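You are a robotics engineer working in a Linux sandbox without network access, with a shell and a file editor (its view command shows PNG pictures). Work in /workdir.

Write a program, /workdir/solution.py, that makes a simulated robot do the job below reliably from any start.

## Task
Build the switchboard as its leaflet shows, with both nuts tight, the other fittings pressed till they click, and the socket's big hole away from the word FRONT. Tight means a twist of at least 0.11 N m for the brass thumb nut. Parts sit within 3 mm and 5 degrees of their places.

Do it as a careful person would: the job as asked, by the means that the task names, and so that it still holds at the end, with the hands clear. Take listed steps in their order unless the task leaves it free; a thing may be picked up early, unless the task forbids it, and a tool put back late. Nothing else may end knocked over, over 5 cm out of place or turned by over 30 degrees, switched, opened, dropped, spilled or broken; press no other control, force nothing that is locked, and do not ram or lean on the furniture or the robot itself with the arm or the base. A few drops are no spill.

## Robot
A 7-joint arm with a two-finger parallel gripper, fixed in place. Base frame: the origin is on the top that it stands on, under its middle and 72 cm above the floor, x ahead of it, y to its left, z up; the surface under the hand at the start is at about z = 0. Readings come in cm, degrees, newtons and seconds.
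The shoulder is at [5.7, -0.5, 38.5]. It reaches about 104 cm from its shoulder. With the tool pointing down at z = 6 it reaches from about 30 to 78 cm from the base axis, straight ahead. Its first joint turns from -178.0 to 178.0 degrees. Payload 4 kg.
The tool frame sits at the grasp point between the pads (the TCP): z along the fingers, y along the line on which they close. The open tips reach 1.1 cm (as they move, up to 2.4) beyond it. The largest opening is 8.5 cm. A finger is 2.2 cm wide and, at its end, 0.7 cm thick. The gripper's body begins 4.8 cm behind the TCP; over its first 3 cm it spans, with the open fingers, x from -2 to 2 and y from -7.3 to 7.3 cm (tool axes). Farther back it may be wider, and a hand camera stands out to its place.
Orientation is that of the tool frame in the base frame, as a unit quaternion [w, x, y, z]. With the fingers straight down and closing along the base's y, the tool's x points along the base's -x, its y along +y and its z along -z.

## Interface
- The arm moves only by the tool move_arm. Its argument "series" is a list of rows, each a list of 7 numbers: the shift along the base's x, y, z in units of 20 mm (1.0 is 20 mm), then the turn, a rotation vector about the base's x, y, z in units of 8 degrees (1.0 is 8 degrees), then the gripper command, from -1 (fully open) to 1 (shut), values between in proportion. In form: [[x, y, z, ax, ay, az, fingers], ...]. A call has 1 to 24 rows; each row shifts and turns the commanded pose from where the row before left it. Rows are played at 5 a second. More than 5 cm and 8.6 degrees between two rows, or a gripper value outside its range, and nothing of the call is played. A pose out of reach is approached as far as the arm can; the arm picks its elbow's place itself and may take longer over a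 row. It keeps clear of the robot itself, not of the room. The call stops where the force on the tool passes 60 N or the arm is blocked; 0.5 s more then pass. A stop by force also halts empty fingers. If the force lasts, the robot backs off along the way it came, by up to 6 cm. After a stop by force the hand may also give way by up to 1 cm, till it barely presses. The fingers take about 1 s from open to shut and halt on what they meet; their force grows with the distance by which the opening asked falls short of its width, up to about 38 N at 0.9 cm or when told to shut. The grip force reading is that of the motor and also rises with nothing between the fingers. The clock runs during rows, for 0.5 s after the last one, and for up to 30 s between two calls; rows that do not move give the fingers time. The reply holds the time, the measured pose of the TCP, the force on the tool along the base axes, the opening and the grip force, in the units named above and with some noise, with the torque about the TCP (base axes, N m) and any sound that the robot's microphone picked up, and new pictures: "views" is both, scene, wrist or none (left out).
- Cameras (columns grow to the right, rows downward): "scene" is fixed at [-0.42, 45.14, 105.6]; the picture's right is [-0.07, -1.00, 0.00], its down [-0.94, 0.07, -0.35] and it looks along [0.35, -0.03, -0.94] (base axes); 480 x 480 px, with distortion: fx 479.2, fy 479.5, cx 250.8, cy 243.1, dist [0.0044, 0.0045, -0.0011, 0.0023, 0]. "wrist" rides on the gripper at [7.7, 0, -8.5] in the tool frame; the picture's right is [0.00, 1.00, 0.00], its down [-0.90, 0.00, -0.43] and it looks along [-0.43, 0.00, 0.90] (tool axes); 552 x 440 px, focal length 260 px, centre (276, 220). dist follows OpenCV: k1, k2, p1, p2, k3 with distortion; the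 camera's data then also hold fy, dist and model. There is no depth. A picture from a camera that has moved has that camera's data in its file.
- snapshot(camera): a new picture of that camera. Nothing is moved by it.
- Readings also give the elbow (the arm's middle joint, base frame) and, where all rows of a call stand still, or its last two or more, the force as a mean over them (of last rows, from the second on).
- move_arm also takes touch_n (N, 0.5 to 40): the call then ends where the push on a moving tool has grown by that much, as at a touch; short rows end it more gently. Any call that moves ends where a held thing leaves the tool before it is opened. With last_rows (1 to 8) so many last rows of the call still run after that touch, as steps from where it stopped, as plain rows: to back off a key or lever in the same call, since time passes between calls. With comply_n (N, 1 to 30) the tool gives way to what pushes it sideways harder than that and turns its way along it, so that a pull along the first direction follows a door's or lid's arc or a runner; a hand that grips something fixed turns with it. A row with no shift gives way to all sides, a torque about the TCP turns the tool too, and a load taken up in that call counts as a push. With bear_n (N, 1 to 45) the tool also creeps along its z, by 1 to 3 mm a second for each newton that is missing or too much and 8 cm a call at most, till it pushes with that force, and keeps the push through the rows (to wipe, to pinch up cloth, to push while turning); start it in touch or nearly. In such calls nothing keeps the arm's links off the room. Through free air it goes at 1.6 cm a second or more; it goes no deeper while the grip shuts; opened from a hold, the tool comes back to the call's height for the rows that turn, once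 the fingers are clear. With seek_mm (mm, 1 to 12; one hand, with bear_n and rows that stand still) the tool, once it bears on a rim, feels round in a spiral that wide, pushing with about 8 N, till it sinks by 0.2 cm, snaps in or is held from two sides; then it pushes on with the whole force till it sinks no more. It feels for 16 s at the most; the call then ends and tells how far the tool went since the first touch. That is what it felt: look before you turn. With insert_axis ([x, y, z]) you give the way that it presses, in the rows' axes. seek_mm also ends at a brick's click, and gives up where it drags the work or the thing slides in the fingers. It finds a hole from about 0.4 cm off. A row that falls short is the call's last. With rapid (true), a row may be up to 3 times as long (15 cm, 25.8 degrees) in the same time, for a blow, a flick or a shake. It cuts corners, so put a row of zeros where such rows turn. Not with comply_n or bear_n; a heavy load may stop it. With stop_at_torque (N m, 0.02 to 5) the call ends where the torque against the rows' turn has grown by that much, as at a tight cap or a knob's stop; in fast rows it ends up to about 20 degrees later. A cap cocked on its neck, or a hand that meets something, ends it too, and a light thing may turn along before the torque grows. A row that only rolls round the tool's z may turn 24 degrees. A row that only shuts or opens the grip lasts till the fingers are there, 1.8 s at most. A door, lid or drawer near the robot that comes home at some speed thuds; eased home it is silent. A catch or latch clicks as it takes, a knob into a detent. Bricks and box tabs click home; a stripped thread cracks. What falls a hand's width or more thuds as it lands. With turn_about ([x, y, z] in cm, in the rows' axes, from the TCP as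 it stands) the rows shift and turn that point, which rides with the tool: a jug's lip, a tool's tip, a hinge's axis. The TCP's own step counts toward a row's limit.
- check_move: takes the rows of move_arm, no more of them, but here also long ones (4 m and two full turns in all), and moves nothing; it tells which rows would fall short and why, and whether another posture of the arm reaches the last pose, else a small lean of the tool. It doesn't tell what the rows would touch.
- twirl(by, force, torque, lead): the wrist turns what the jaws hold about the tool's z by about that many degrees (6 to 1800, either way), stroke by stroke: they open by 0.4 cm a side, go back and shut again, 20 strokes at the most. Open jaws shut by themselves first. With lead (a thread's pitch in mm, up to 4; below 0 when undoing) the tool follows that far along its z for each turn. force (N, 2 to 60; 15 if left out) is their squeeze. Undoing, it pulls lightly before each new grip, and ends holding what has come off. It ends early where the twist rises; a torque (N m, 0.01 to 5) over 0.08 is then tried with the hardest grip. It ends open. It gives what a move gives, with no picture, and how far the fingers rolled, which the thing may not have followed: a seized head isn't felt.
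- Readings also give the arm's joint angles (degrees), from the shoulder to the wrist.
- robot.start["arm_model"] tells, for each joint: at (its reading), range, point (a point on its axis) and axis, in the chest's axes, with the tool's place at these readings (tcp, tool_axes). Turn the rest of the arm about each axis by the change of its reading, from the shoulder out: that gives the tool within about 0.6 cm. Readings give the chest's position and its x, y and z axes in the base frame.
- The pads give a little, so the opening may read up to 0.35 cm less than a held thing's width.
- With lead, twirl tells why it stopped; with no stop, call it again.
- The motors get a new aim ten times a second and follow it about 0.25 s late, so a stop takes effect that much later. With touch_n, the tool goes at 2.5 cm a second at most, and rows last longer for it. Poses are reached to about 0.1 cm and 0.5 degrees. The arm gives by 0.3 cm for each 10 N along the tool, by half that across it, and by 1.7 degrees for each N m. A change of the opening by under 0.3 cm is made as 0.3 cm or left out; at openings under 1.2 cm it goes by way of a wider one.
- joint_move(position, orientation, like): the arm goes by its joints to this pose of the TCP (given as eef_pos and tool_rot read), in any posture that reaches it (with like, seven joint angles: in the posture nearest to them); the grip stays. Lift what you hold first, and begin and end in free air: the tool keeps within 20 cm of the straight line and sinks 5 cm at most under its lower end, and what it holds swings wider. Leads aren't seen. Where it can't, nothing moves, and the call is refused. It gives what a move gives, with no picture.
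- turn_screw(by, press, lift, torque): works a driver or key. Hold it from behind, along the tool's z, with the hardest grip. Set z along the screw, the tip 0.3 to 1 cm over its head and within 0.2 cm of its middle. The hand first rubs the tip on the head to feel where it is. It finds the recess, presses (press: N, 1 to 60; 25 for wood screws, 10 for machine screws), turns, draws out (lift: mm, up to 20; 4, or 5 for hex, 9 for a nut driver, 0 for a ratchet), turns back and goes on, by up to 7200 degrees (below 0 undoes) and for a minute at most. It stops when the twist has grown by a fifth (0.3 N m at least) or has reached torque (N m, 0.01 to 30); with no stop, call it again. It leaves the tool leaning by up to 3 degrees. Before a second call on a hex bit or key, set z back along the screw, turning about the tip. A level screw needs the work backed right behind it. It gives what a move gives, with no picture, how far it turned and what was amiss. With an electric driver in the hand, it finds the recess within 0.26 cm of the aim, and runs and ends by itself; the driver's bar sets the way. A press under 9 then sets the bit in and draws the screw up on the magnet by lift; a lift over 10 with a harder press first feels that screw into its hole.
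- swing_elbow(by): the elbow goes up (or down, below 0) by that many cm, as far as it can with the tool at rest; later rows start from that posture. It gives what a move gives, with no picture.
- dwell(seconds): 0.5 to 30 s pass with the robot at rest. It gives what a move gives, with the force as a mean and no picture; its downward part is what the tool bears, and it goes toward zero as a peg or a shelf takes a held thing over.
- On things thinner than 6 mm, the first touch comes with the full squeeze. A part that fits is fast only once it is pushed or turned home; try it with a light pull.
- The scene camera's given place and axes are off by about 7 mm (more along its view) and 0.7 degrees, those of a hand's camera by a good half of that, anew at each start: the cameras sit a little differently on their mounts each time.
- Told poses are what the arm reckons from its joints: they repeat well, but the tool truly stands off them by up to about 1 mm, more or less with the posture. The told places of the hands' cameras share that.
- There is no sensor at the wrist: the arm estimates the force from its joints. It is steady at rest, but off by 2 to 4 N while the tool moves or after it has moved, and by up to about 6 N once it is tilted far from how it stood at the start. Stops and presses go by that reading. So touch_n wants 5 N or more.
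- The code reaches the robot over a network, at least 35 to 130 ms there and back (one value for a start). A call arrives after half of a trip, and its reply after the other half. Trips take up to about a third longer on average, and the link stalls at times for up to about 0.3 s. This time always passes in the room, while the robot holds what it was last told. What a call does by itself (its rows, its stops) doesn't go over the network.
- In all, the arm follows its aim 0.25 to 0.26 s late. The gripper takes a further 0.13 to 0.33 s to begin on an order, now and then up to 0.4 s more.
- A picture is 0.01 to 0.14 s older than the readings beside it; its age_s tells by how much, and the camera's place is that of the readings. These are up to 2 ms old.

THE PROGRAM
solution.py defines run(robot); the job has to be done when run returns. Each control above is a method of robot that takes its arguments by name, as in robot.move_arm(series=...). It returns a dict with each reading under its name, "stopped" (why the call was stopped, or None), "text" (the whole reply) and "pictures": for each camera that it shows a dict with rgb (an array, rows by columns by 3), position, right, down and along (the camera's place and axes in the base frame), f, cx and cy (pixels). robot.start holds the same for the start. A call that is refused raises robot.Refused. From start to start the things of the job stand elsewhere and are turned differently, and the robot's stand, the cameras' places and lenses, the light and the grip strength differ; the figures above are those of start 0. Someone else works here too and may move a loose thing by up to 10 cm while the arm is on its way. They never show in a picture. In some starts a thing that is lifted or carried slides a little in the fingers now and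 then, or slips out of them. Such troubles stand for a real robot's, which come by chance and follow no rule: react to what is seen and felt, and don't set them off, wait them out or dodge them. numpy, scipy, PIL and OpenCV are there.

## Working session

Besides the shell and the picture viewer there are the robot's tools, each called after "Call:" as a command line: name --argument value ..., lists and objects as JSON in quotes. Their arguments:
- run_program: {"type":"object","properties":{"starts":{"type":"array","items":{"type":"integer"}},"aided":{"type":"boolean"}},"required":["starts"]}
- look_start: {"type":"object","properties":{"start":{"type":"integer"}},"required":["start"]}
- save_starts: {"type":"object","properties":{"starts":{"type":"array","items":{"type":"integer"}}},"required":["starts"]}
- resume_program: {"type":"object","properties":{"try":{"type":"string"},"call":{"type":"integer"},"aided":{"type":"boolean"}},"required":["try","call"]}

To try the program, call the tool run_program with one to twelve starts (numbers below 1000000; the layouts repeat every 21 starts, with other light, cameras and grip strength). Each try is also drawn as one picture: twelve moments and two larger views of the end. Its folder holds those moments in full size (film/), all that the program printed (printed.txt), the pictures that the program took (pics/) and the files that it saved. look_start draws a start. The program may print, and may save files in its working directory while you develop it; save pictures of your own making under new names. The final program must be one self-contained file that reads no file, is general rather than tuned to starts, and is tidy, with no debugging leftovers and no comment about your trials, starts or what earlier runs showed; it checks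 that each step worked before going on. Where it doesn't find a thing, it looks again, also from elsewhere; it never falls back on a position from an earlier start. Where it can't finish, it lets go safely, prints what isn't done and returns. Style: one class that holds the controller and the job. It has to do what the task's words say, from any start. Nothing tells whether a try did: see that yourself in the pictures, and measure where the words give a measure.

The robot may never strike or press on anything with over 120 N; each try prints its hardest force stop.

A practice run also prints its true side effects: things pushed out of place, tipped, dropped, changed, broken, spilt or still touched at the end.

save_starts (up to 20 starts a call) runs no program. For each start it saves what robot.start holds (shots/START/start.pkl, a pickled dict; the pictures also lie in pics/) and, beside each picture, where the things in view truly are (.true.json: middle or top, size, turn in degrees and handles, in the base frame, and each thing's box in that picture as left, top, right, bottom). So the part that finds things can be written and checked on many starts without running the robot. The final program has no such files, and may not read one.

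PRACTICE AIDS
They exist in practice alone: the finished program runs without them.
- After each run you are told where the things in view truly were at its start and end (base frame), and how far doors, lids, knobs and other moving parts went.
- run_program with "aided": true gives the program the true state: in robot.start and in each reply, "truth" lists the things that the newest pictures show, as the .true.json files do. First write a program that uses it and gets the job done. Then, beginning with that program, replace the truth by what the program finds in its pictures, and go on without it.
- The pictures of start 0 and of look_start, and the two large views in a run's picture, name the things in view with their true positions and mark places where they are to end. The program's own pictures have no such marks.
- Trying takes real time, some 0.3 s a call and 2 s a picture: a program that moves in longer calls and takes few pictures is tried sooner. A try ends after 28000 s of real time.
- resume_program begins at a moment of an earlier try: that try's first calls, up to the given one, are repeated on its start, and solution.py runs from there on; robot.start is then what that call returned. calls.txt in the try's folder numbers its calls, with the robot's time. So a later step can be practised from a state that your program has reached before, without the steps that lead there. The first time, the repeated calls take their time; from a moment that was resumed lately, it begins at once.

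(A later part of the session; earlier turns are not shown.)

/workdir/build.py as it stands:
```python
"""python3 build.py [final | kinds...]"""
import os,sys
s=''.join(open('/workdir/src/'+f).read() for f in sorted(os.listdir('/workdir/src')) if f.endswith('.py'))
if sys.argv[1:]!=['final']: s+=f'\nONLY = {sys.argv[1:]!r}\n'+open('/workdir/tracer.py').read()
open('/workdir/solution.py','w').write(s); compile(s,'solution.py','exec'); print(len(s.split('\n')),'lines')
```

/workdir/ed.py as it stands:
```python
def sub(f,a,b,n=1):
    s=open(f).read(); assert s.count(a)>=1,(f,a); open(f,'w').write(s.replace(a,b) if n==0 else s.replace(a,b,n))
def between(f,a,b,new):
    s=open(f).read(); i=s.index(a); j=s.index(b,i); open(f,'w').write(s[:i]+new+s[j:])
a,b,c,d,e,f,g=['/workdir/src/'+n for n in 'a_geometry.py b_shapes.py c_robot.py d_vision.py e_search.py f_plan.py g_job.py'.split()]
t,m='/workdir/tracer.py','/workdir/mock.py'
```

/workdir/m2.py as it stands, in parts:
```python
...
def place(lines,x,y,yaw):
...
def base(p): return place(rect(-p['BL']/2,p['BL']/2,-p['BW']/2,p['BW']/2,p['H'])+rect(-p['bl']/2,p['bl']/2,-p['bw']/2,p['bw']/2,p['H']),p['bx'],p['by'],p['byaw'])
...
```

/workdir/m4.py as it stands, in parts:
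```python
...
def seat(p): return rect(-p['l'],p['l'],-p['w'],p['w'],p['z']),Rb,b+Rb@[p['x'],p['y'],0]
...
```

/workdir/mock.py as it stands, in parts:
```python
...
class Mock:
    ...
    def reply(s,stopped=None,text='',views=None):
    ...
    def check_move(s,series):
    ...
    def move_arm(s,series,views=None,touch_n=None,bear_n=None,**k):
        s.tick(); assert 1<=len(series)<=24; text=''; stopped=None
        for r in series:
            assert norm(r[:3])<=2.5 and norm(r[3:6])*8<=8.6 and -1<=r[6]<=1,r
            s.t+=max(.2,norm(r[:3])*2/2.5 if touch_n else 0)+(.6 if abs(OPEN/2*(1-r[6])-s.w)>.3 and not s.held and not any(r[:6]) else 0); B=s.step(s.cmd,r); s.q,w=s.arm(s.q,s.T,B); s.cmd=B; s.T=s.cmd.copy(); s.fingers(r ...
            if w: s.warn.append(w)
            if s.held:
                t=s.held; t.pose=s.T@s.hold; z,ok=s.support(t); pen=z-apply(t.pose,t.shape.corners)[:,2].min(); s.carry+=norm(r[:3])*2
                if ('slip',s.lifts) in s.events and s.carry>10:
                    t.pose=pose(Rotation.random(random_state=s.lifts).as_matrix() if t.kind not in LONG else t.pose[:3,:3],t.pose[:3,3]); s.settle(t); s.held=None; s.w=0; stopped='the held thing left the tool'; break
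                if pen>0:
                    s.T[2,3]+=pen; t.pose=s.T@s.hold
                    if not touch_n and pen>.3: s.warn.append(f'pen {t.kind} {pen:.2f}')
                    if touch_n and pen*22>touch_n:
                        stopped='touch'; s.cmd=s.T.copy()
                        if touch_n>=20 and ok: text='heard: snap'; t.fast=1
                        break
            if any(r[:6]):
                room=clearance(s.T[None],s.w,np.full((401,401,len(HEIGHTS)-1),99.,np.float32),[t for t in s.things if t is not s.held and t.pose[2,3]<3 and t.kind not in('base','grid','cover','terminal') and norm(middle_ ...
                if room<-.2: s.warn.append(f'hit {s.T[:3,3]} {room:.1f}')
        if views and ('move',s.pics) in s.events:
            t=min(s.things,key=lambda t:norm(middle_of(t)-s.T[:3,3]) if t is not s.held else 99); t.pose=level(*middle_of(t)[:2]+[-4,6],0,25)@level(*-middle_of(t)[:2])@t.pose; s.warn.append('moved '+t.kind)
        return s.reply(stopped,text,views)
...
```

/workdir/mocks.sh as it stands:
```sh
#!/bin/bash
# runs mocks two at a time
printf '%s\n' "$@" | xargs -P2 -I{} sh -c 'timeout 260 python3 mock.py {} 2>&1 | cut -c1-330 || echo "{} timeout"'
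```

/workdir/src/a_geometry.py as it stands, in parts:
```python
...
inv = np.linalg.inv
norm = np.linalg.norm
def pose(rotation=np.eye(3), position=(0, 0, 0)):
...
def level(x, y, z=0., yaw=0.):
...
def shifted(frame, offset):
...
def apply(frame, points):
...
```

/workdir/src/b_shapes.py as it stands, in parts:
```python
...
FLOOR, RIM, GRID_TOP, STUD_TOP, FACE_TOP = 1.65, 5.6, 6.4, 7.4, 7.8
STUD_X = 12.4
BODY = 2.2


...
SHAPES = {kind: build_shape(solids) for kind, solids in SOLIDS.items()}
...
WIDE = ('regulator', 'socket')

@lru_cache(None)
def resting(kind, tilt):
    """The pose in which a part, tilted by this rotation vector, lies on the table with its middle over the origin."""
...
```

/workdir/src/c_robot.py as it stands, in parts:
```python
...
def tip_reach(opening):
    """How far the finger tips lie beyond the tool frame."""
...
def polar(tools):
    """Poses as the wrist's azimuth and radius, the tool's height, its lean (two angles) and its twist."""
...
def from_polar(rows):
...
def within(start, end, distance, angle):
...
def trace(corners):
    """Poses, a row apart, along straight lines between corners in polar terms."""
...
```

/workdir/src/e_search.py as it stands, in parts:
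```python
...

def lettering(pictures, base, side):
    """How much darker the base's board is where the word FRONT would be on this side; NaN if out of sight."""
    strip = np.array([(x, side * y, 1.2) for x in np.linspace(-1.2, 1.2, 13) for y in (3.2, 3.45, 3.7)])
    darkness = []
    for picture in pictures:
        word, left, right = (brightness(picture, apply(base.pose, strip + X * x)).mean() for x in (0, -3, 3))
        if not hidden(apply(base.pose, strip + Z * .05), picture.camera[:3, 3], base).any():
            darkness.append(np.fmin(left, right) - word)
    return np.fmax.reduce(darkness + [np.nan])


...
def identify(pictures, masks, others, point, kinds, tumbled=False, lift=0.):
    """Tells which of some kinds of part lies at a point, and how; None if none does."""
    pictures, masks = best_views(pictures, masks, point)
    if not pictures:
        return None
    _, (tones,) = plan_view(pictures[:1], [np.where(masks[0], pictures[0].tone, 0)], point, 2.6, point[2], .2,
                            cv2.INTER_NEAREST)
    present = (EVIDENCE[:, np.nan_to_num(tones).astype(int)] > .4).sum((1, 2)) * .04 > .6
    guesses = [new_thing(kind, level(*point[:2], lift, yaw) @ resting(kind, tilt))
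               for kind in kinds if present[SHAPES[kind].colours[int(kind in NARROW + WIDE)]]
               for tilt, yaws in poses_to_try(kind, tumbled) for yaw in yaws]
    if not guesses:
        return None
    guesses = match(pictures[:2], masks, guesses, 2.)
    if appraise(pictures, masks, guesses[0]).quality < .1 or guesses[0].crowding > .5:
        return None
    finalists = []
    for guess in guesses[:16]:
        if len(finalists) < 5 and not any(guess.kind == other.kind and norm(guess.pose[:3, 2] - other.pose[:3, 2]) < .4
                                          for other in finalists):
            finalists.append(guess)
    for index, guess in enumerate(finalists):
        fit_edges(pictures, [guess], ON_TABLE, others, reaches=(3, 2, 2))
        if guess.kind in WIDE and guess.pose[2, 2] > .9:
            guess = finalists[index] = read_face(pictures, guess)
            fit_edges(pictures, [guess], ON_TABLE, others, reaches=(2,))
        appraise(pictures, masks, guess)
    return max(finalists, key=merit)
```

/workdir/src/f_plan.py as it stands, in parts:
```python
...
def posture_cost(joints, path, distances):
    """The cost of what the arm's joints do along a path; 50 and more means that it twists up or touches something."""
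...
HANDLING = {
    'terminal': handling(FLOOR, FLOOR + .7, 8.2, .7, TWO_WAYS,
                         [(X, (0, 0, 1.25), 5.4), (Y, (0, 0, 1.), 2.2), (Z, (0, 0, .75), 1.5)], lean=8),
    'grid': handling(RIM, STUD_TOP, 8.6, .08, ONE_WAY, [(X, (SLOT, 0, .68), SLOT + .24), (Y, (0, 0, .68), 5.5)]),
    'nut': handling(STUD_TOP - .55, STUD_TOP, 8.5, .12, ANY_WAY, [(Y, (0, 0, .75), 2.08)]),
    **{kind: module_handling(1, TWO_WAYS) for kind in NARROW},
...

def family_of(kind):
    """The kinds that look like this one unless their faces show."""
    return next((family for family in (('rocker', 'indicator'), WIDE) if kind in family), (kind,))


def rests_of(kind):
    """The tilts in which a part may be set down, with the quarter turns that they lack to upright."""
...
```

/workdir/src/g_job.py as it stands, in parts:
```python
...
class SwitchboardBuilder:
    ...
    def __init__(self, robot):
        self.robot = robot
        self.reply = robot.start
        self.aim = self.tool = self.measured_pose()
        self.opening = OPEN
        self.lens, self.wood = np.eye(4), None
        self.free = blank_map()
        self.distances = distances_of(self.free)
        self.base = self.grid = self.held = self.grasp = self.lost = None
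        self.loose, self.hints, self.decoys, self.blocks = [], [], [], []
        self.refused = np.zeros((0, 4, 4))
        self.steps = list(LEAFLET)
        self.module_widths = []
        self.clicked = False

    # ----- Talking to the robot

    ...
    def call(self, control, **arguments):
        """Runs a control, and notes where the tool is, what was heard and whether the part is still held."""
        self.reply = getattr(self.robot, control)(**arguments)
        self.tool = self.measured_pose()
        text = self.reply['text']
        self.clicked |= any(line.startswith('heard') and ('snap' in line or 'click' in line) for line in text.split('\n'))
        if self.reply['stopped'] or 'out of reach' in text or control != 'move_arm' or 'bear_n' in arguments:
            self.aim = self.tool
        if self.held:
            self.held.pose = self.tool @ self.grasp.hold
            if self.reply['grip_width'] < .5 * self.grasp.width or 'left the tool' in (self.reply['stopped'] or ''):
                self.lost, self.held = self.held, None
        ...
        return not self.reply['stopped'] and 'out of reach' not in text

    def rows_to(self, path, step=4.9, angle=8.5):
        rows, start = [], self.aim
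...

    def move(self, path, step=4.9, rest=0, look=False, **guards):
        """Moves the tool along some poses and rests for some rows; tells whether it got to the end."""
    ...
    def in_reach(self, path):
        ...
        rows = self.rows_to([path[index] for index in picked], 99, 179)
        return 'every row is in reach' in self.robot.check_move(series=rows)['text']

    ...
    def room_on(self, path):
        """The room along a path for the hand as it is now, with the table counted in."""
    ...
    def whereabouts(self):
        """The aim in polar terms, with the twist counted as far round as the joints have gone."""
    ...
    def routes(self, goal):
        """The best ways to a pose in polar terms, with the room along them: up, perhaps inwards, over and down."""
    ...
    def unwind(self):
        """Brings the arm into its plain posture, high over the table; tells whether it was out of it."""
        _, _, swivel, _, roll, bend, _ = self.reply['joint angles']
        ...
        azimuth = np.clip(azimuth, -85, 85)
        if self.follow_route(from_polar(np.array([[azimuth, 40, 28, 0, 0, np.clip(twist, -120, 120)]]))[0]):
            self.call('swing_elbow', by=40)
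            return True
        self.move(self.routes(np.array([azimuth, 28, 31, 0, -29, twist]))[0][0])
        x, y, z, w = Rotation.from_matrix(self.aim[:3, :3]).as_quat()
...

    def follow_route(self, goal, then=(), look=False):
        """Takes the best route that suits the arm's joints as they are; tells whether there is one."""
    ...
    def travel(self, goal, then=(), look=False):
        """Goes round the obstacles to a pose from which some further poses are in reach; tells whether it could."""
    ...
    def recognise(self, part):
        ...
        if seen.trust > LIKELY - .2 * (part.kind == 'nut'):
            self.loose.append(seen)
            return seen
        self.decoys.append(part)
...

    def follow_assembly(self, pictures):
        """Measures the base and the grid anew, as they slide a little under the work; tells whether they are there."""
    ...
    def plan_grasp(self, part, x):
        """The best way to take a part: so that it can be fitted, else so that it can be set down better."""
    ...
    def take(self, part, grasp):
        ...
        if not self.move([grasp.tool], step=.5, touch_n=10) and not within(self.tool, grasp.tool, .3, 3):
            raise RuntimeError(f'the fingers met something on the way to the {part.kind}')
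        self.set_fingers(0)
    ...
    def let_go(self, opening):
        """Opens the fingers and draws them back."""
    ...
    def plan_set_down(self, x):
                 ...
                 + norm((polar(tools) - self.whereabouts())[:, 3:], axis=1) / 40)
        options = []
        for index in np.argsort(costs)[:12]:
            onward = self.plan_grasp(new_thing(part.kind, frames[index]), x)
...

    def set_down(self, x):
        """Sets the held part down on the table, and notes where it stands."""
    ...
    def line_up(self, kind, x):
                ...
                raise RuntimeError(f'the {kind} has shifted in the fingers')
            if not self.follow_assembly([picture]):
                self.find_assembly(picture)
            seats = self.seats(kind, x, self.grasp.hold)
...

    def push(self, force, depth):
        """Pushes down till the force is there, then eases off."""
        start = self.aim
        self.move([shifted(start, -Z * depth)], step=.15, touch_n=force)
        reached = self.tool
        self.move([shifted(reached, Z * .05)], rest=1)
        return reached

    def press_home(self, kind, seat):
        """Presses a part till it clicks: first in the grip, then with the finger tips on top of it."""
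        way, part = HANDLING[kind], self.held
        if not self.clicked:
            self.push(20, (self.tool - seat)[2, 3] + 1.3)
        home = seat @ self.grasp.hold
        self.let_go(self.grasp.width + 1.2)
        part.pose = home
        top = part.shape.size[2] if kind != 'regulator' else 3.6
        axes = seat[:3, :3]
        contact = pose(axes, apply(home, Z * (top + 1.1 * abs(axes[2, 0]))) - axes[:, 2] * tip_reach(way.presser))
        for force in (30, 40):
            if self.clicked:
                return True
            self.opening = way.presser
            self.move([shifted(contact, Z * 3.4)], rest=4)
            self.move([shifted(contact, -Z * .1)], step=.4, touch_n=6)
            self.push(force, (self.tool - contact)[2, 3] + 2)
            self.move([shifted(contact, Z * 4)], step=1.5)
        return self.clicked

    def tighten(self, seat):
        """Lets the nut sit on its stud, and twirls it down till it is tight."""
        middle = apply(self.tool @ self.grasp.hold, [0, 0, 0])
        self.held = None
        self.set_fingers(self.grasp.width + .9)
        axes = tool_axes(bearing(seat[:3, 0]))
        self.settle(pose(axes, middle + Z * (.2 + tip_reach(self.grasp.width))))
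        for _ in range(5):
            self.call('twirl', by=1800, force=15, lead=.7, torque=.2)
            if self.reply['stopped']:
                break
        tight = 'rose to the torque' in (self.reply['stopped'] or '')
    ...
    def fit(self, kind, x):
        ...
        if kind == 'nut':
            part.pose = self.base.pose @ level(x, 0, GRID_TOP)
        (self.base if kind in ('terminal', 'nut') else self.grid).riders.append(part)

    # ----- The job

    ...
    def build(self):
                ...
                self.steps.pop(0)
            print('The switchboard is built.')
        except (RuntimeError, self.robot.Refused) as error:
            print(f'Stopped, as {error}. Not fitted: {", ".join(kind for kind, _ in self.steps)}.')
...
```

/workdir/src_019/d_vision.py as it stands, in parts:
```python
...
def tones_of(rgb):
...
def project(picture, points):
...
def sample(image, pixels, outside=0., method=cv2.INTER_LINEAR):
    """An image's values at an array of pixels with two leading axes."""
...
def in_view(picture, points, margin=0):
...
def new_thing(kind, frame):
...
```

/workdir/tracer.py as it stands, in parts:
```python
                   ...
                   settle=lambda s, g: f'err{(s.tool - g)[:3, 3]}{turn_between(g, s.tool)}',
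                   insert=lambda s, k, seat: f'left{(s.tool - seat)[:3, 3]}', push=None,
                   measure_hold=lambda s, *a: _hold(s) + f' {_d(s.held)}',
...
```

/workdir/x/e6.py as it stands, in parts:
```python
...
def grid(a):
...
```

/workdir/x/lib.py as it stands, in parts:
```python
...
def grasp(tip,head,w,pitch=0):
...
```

```bash
cd /workdir && cat > e32.py <<'E'
from ed import *
# sounds
sub(g, "        self.clicked = False\n\n    # ----- Talking", "        self.clicks = self.pops = 0\n        self.doubts = []\n\n    # ----- Talking")
between(g, "        text = self.reply['text']\n", "        if self.reply['stopped'] or 'out of reach'", '''        text = self.reply['text']
        self.listen(text)
''')
sub(g, "    def rows_to(self", '''    def listen(self, text):
        """Counts the catches that have taken, and those that have let go again."""
        sounds = ' '.join(line for line in text.split('\\n') if line.startswith('heard'))
        self.clicks += sounds.count('snap') + sounds.count('click')
        self.pops += sounds.count('pop')

    def rows_to(self''')
sub(g, "        return 'every row is in reach' in self.robot.check_move(series=rows)['text']",
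"        text = self.robot.check_move(series=rows)['text']\n        self.listen(text)\n        return 'every row is in reach' in text")
between(g, "    def push(self, force, depth):", "    def tighten(", '''    def push(self, force, depth):
        """Pushes down till the force is there, then eases off."""
        if self.move([shifted(self.aim, -Z * depth)], step=.15, touch_n=force):
            self.move([self.tool], rest=1)

    def latched(self):
        return self.clicks > self.pops

    def press(self, part, force):
        """Presses on a fitted part with the finger tips; tells whether it sits in its place."""
        contact = part.pose @ part.contact
        above = shifted(contact, 3.4 * Z)
        self.opening = HANDLING[part.kind].presser
        if not within(self.aim, above, 8, 20) and not self.travel(above, then=[contact]):
            return False
        self.move([shifted(self.aim, Z * max((above - self.aim)[2, 3], 0)), above], step=2, rest=4)
        self.move([shifted(contact, -.1 * Z)], step=.4, touch_n=6)
        self.push(force, (self.tool - contact)[2, 3] + 2)
        height = (self.tool - contact)[2, 3]
        self.move([above], step=1.5)
        return abs(height) < .5

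    def press_home(self, kind, seat):
        """Presses a part till it clicks, first in the grip, then from above; tells whether it is in its place."""
        part = self.held
        for force in (20, 28):
            if not self.latched():
                self.push(force, (self.tool - seat)[2, 3] + force / 15)
        home, axes = seat @ self.grasp.hold, seat[:3, :3]
        self.let_go(self.grasp.width + 1.2)
        top = apply(home, Z * ((FACE if kind == 'regulator' else part.shape.size[2]) + 1.1 * abs(axes[2, 0])))
        part.pose, part.contact = home, inv(home) @ pose(axes, top - axes[:, 2] * tip_reach(HANDLING[kind].presser))
        seated = True
        for force in (30, 40):
            if not self.latched() or self.pops and force == 30:
                seated = self.press(part, force)
        if self.pops and self.grid:
            for rank, neighbour in enumerate(reversed(self.grid.riders)):
                if not (rank and self.latched()):
                    self.press(neighbour, 30)
        return seated or self.latched()

''')
sub(g, "        self.clicked = False\n        for _ in range(3):", "        self.clicks = self.pops = 0\n        for _ in range(3):")
sub(g, """            part.pose = self.base.pose @ level(x, 0, GRID_TOP)
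""", """            part.pose = self.base.pose @ level(x, 0, GRID_TOP)
        elif not self.latched():
            self.doubts.append(kind)
""")
sub(g, "            print('The switchboard is built.')\n", """            print(f'All is in place, but no click was heard from: {", ".join(self.doubts)}.' if self.doubts
                  else 'The switchboard is built.')
""")
sub(b, "BODY = 2.2\n", "BODY, FACE = 2.2, 3.6\n")
import re
for p in (b, e):
    s = open(p).read(); head, sep, tail = s.partition('BODY, FACE = 2.2, 3.6\n')
    if sep: s = head + sep + re.sub(r'\b3\.6\b', 'FACE', tail)
    else: s = re.sub(r'\b3\.6\b', 'FACE', s)
    open(p, 'w').write(s)
# lens
sub(e, "def lettering(", '''def read_lens(pictures, thing):
    """Tells the indicator from a rocker by its red lens, if a picture shows its face."""
    lens = apply(thing.pose, [(x, y, FACE + .12) for x in (-.45, 0, .45) for y in np.linspace(-1.2, 1.2, 9)])
    redness = []
    for picture in pictures:
        ray = picture.camera[:3, 3] - lens.mean(0)
        if ray @ thing.pose[:3, 2] > .45 * norm(ray) and in_view(picture, lens).mean() > .6:
            tones = sample(tones_of(picture.rgb), project(picture, lens[in_view(picture, lens)])[None])[0]
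            redness.append(np.percentile(tones[:, 1], 85) - picture.wood[1])
    if redness and thing.kind in family_of('rocker'):
        thing.kind = 'indicator' if max(redness) > .1 else 'rocker'
        thing.shape = SHAPES[thing.kind]
    return thing


def lettering(''')
sub(e, "    return max(finalists, key=merit)", "    return read_lens(pictures, max(finalists, key=merit))")
sub(g, "            self.loose.append(seen)\n", "            self.loose.append(read_lens(pictures, seen))\n")
sub(g, """            if not self.follow_assembly([picture]):
""", """            if read_lens([picture], self.held).kind != kind:
                raise RuntimeError(f'the part in the hand is no {kind}')
            if not self.follow_assembly([picture]):
""")
fam = '''def family_of(kind):
    """The kinds that look like this one unless their faces show."""
    return next((family for family in (('rocker', 'indicator'), WIDE) if kind in family), (kind,))


'''
sub(f, fam, '')
sub(b, "@lru_cache(None)\n", fam + "@lru_cache(None)\n")
# refusals in take
sub(g, """            raise RuntimeError(f'the fingers met something""", """            self.refused = np.array([*self.refused, grasp.tool])
            raise RuntimeError(f'the fingers met something""")
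# low staging
between(g, "        if self.follow_route(from_polar(np.array([[azimuth, 40, 28", "        self.move(self.routes(", '''        stages = from_polar(np.array([[azimuth, radius, height, 0, 0, np.clip(twist, -120, 120)]
                                      for radius, height in ((42, 16), (36, 16), (48, 16), (40, 28))]))
        low = stages[:3][self.room_on(stages[:3]) > 2.5]
        for stage in [*low[:1], stages[3]]:
            if self.follow_route(stage):
                self.call('swing_elbow', by=40)
                return True
''')
sub(g, "Brings the arm into its plain posture, high over the table;", "Brings the arm into its plain posture;")
# set-down
between(g, "        options = []\n        for index in np.argsort(costs)[:12]:", "    def set_down(", '''        options, here = [], self.whereabouts()
        for _ in range(30):
            index = costs.argmin()
            onward = self.plan_grasp(new_thing(part.kind, frames[index]), x)
            route = trace(np.array([here, here + [0, 0, 5, 0, 0, 0], *polar(np.array([starts[index], tools[index]]))]))
            awkward = min(posture_cost(self.reply['joint angles'], route, self.distances), 50) / 4
            later = (onward.cost if onward else 999) + awkward
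            options.append((costs[index] + later, index))
            if later < 100 * quarters + 22 + 12 * (quarters > 0) + len(options):
                break
            costs[index % 18::18] += 2
            costs[index] = np.inf
        return tools[min(options)[1]]

''')
sub(t, "push=None,", "press=None,")
sub(m, "if touch_n>=20 and ok: text", "if touch_n>=20 and ok and not getattr(t,'fast',0): text")
E
PYTHONPATH=. python3 e32.py && python3 build.py && cat kin.py | head -20 && ./mocks.sh 7 12 6 5
```

```text
1850 lines
from dev import *
S=pickle.load(open(sorted(glob.glob('shots/*/start.pkl'))[0],'rb'))
AM=S['arm_model']; Q0=np.array(AM['at']); PT=np.array(AM['point'])+S['chest position']; AX=np.array(AM['axis']); AX/=norm(AX,axis=1,keepdims=True)
T0=pose(np.array(AM['tool_axes']).T,np.array(AM['tcp'])+S['chest position']); RG=np.array(AM['range'])
def fk(q):
    M=np.eye(4); J=np.zeros((6,7)); P=[];A=[]
    for i in range(7):
        P.append(apply(M,PT[i])); A.append(M[:3,:3]@AX[i])
        R=turn(AX[i]*(q[i]-Q0[i])); M=M@pose(R,PT[i]-R@PT[i])
    T=M@T0; P=np.array(P);A=np.array(A)
    return T,np.vstack([np.cross(A,T[:3,3]-P).T/100,A.T]),P
def err(T,G): return np.r_[(G-T)[:3,3]/100,np.radians(turn_between(T,G))]
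def segs(f):
    L=pickle.load(open(f,'rb')); prev=None; out=[]
    for n,k,o in L:
        if n=='check_move': continue
        if prev and n=='move_arm' and not o['stopped'] and 'out of reach' not in o['text'] and set(k)<={'series','views'}: out.append((np.array(prev['joint angles']),np.array(k['series']),np.array(o['joint angles'])))
        prev=o
    return out
def sim(q,rows,null=None,W=np.ones(7)):
The switchboard is built.
== 7 t 930 compute 72 calls 345 pics 45 lifts 22 refusals 18 noway 0 swings 5 ['joint at its end', 'joint at its end', 'joint_move', 'joint at its end', 'joint at its end', 'joint at its end'] []
The switchboard is built.
== 12 t 938 compute 81 calls 315 pics 43 lifts 20 refusals 0 noway 1 swings 12 [] []
The switchboard is built.
== 6 t 918 compute 78 calls 322 pics 49 lifts 20 refusals 3 noway 0 swings 7 [] []
The switchboard is built.
== 5 t 904 compute 71 calls 332 pics 46 lifts 23 refusals 0 noway 1 swings 5 [] []
```

```bash
cd /workdir && cat > e33.py <<'E'
from ed import *
between(e, "    lens = apply(thing.pose, [(x, y, FACE + .12)", "    redness = []", """    if thing.kind not in family_of('rocker'):
        return thing
    lens = apply(thing.pose, [(x, y, FACE + .12) for x in (-.45, 0, .45) for y in np.linspace(-1.2, 1.2, 9)])
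""")
sub(e, "    if redness and thing.kind in family_of('rocker'):", "    if redness:")
E
PYTHONPATH=. python3 e33.py && python3 build.py && grep -n -B6 -A3 "unwind" v/trace7.txt | grep -v "^.*    " | cut -c1-220 | head -70; ./mocks.sh 17 3,s3,m12
```

```text
1852 lines
127-  #120 check falls short joint at its end
128-  #121 check falls short joint at its end
129-  #122 check falls short joint at its end
130-  #123 check falls short joint at its end
131-  #124 check falls short joint at its end
132-  #126 joint {} z31.0 F w6.1 
133:#126 t553 unwind() -> True q[-50   8   0 127   0  16 110]
134-#128 t558 travel() -> True P[45.67 -3.79 11.65][-0.  0. 65.] q[ -4  39   3 116  -4  25  69] 
135-#128 t558 recognise() -> rocker[45.87 -3.47  1.92] y60.0 up1.00 ag0.78 tr1.37 
136-#128 t558 plan_grasp() -> grasp[-5. 40.  5.  0. -0. 65.] fin1 p0 sk0 w4.5 c2 
--
173-  #172 check falls short joint at its end
174-  #173 check falls short joint at its end
175-  #174 check falls short joint at its end
176-  #175 check falls short joint at its end
177-  #176 check falls short joint at its end
178-  #178 joint {} z31.0 F w6.1 
179:#178 t634 unwind() -> True q[-56   8   0 127   0  16 116]
180-#180 t638 travel() -> True P[40.69 -3.35 11.65][-0.  0. 66.] q[ -4  36   2 125  -5  18  70] 
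181-#180 t638 recognise() -> rocker[40.89 -3.04  1.92] y-120.4 up1.00 ag0.78 tr1.38 
182-#180 t638 plan_grasp() -> grasp[-6. 35.  5.  0. -0. 65.] fin1 p0 sk0 w4.5 c2 
The switchboard is built.
== 17 t 928 compute 86 calls 322 pics 44 lifts 21 refusals 0 noway 6 swings 10 [] []
Setback: the grid slipped out of the fingers.
The switchboard is built.
== 3,s3,m12 t 958 compute 88 calls 352 pics 51 lifts 23 refusals 0 noway 2 swings 10 ['moved base'] []
```

```bash
cd /workdir && sed -n 108,133p v/trace7.txt | cut -c1-260
```

```text
  #100 move_ {'touch_n': 20} z8.86 F w4.46 heard: snap
#102 t520 press_home() -> True 
#102 t520 complete(rocker, -9.4) -> None 
===== ('rocker', -7.050000000000001) t=519.6
#102 t520 plan_grasp() -> grasp[-13.  57.   3. -31.  11.  71.] fin0 p-33 sk0 w4.5 c119 
#104 t524 travel() -> True P[ 54.47 -23.64   8.55][-31.  13.  68.] q[-14  63  -9  76  44  64  40] 
#104 t524 recognise() -> rocker[ 51.54 -28.47   1.11] y58.2 up0.05 ag0.82 tr1.42 
#104 t524 plan_grasp() -> grasp[-13.  57.   3. -31.  11.  71.] fin0 p-33 sk0 w4.5 c117 
  #107 move_ {'touch_n': 10} z2.57 F w6.1 
#109 t531 take() -> True w4.48 [-2.16  0.    3.27] rot[46.35  0.   -0.  ]
#109 t531 plan_set_down(-7.050000000000001) -> P[45.16 -4.68  3.68][ 52.  14. 105.] 
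#111 t537 travel() -> True P[45.16 -4.68  6.18][ 52.  14. 105.] q[-81  85 -52 115  18  19 100] 
  #112 move_ {'touch_n': 7} z3.71 F w4.48 
#114 t542 plan_grasp() -> grasp[-5. 40.  5. -0.  0. 65.] fin1 p0 sk0 w4.5 c4 
  #115 swing q[-55  64  -7 115 -65  48 176]
  #116 check falls short joint at its end
  #117 check falls short joint at its end
  #118 check falls short joint at its end
  #119 check falls short joint at its end
  #120 check falls short joint at its end
  #121 check falls short joint at its end
  #122 check falls short joint at its end
  #123 check falls short joint at its end
  #124 check falls short joint at its end
  #126 joint {} z31.0 F w6.1 
#126 t553 unwind() -> True q[-50   8   0 127   0  16 110]
```

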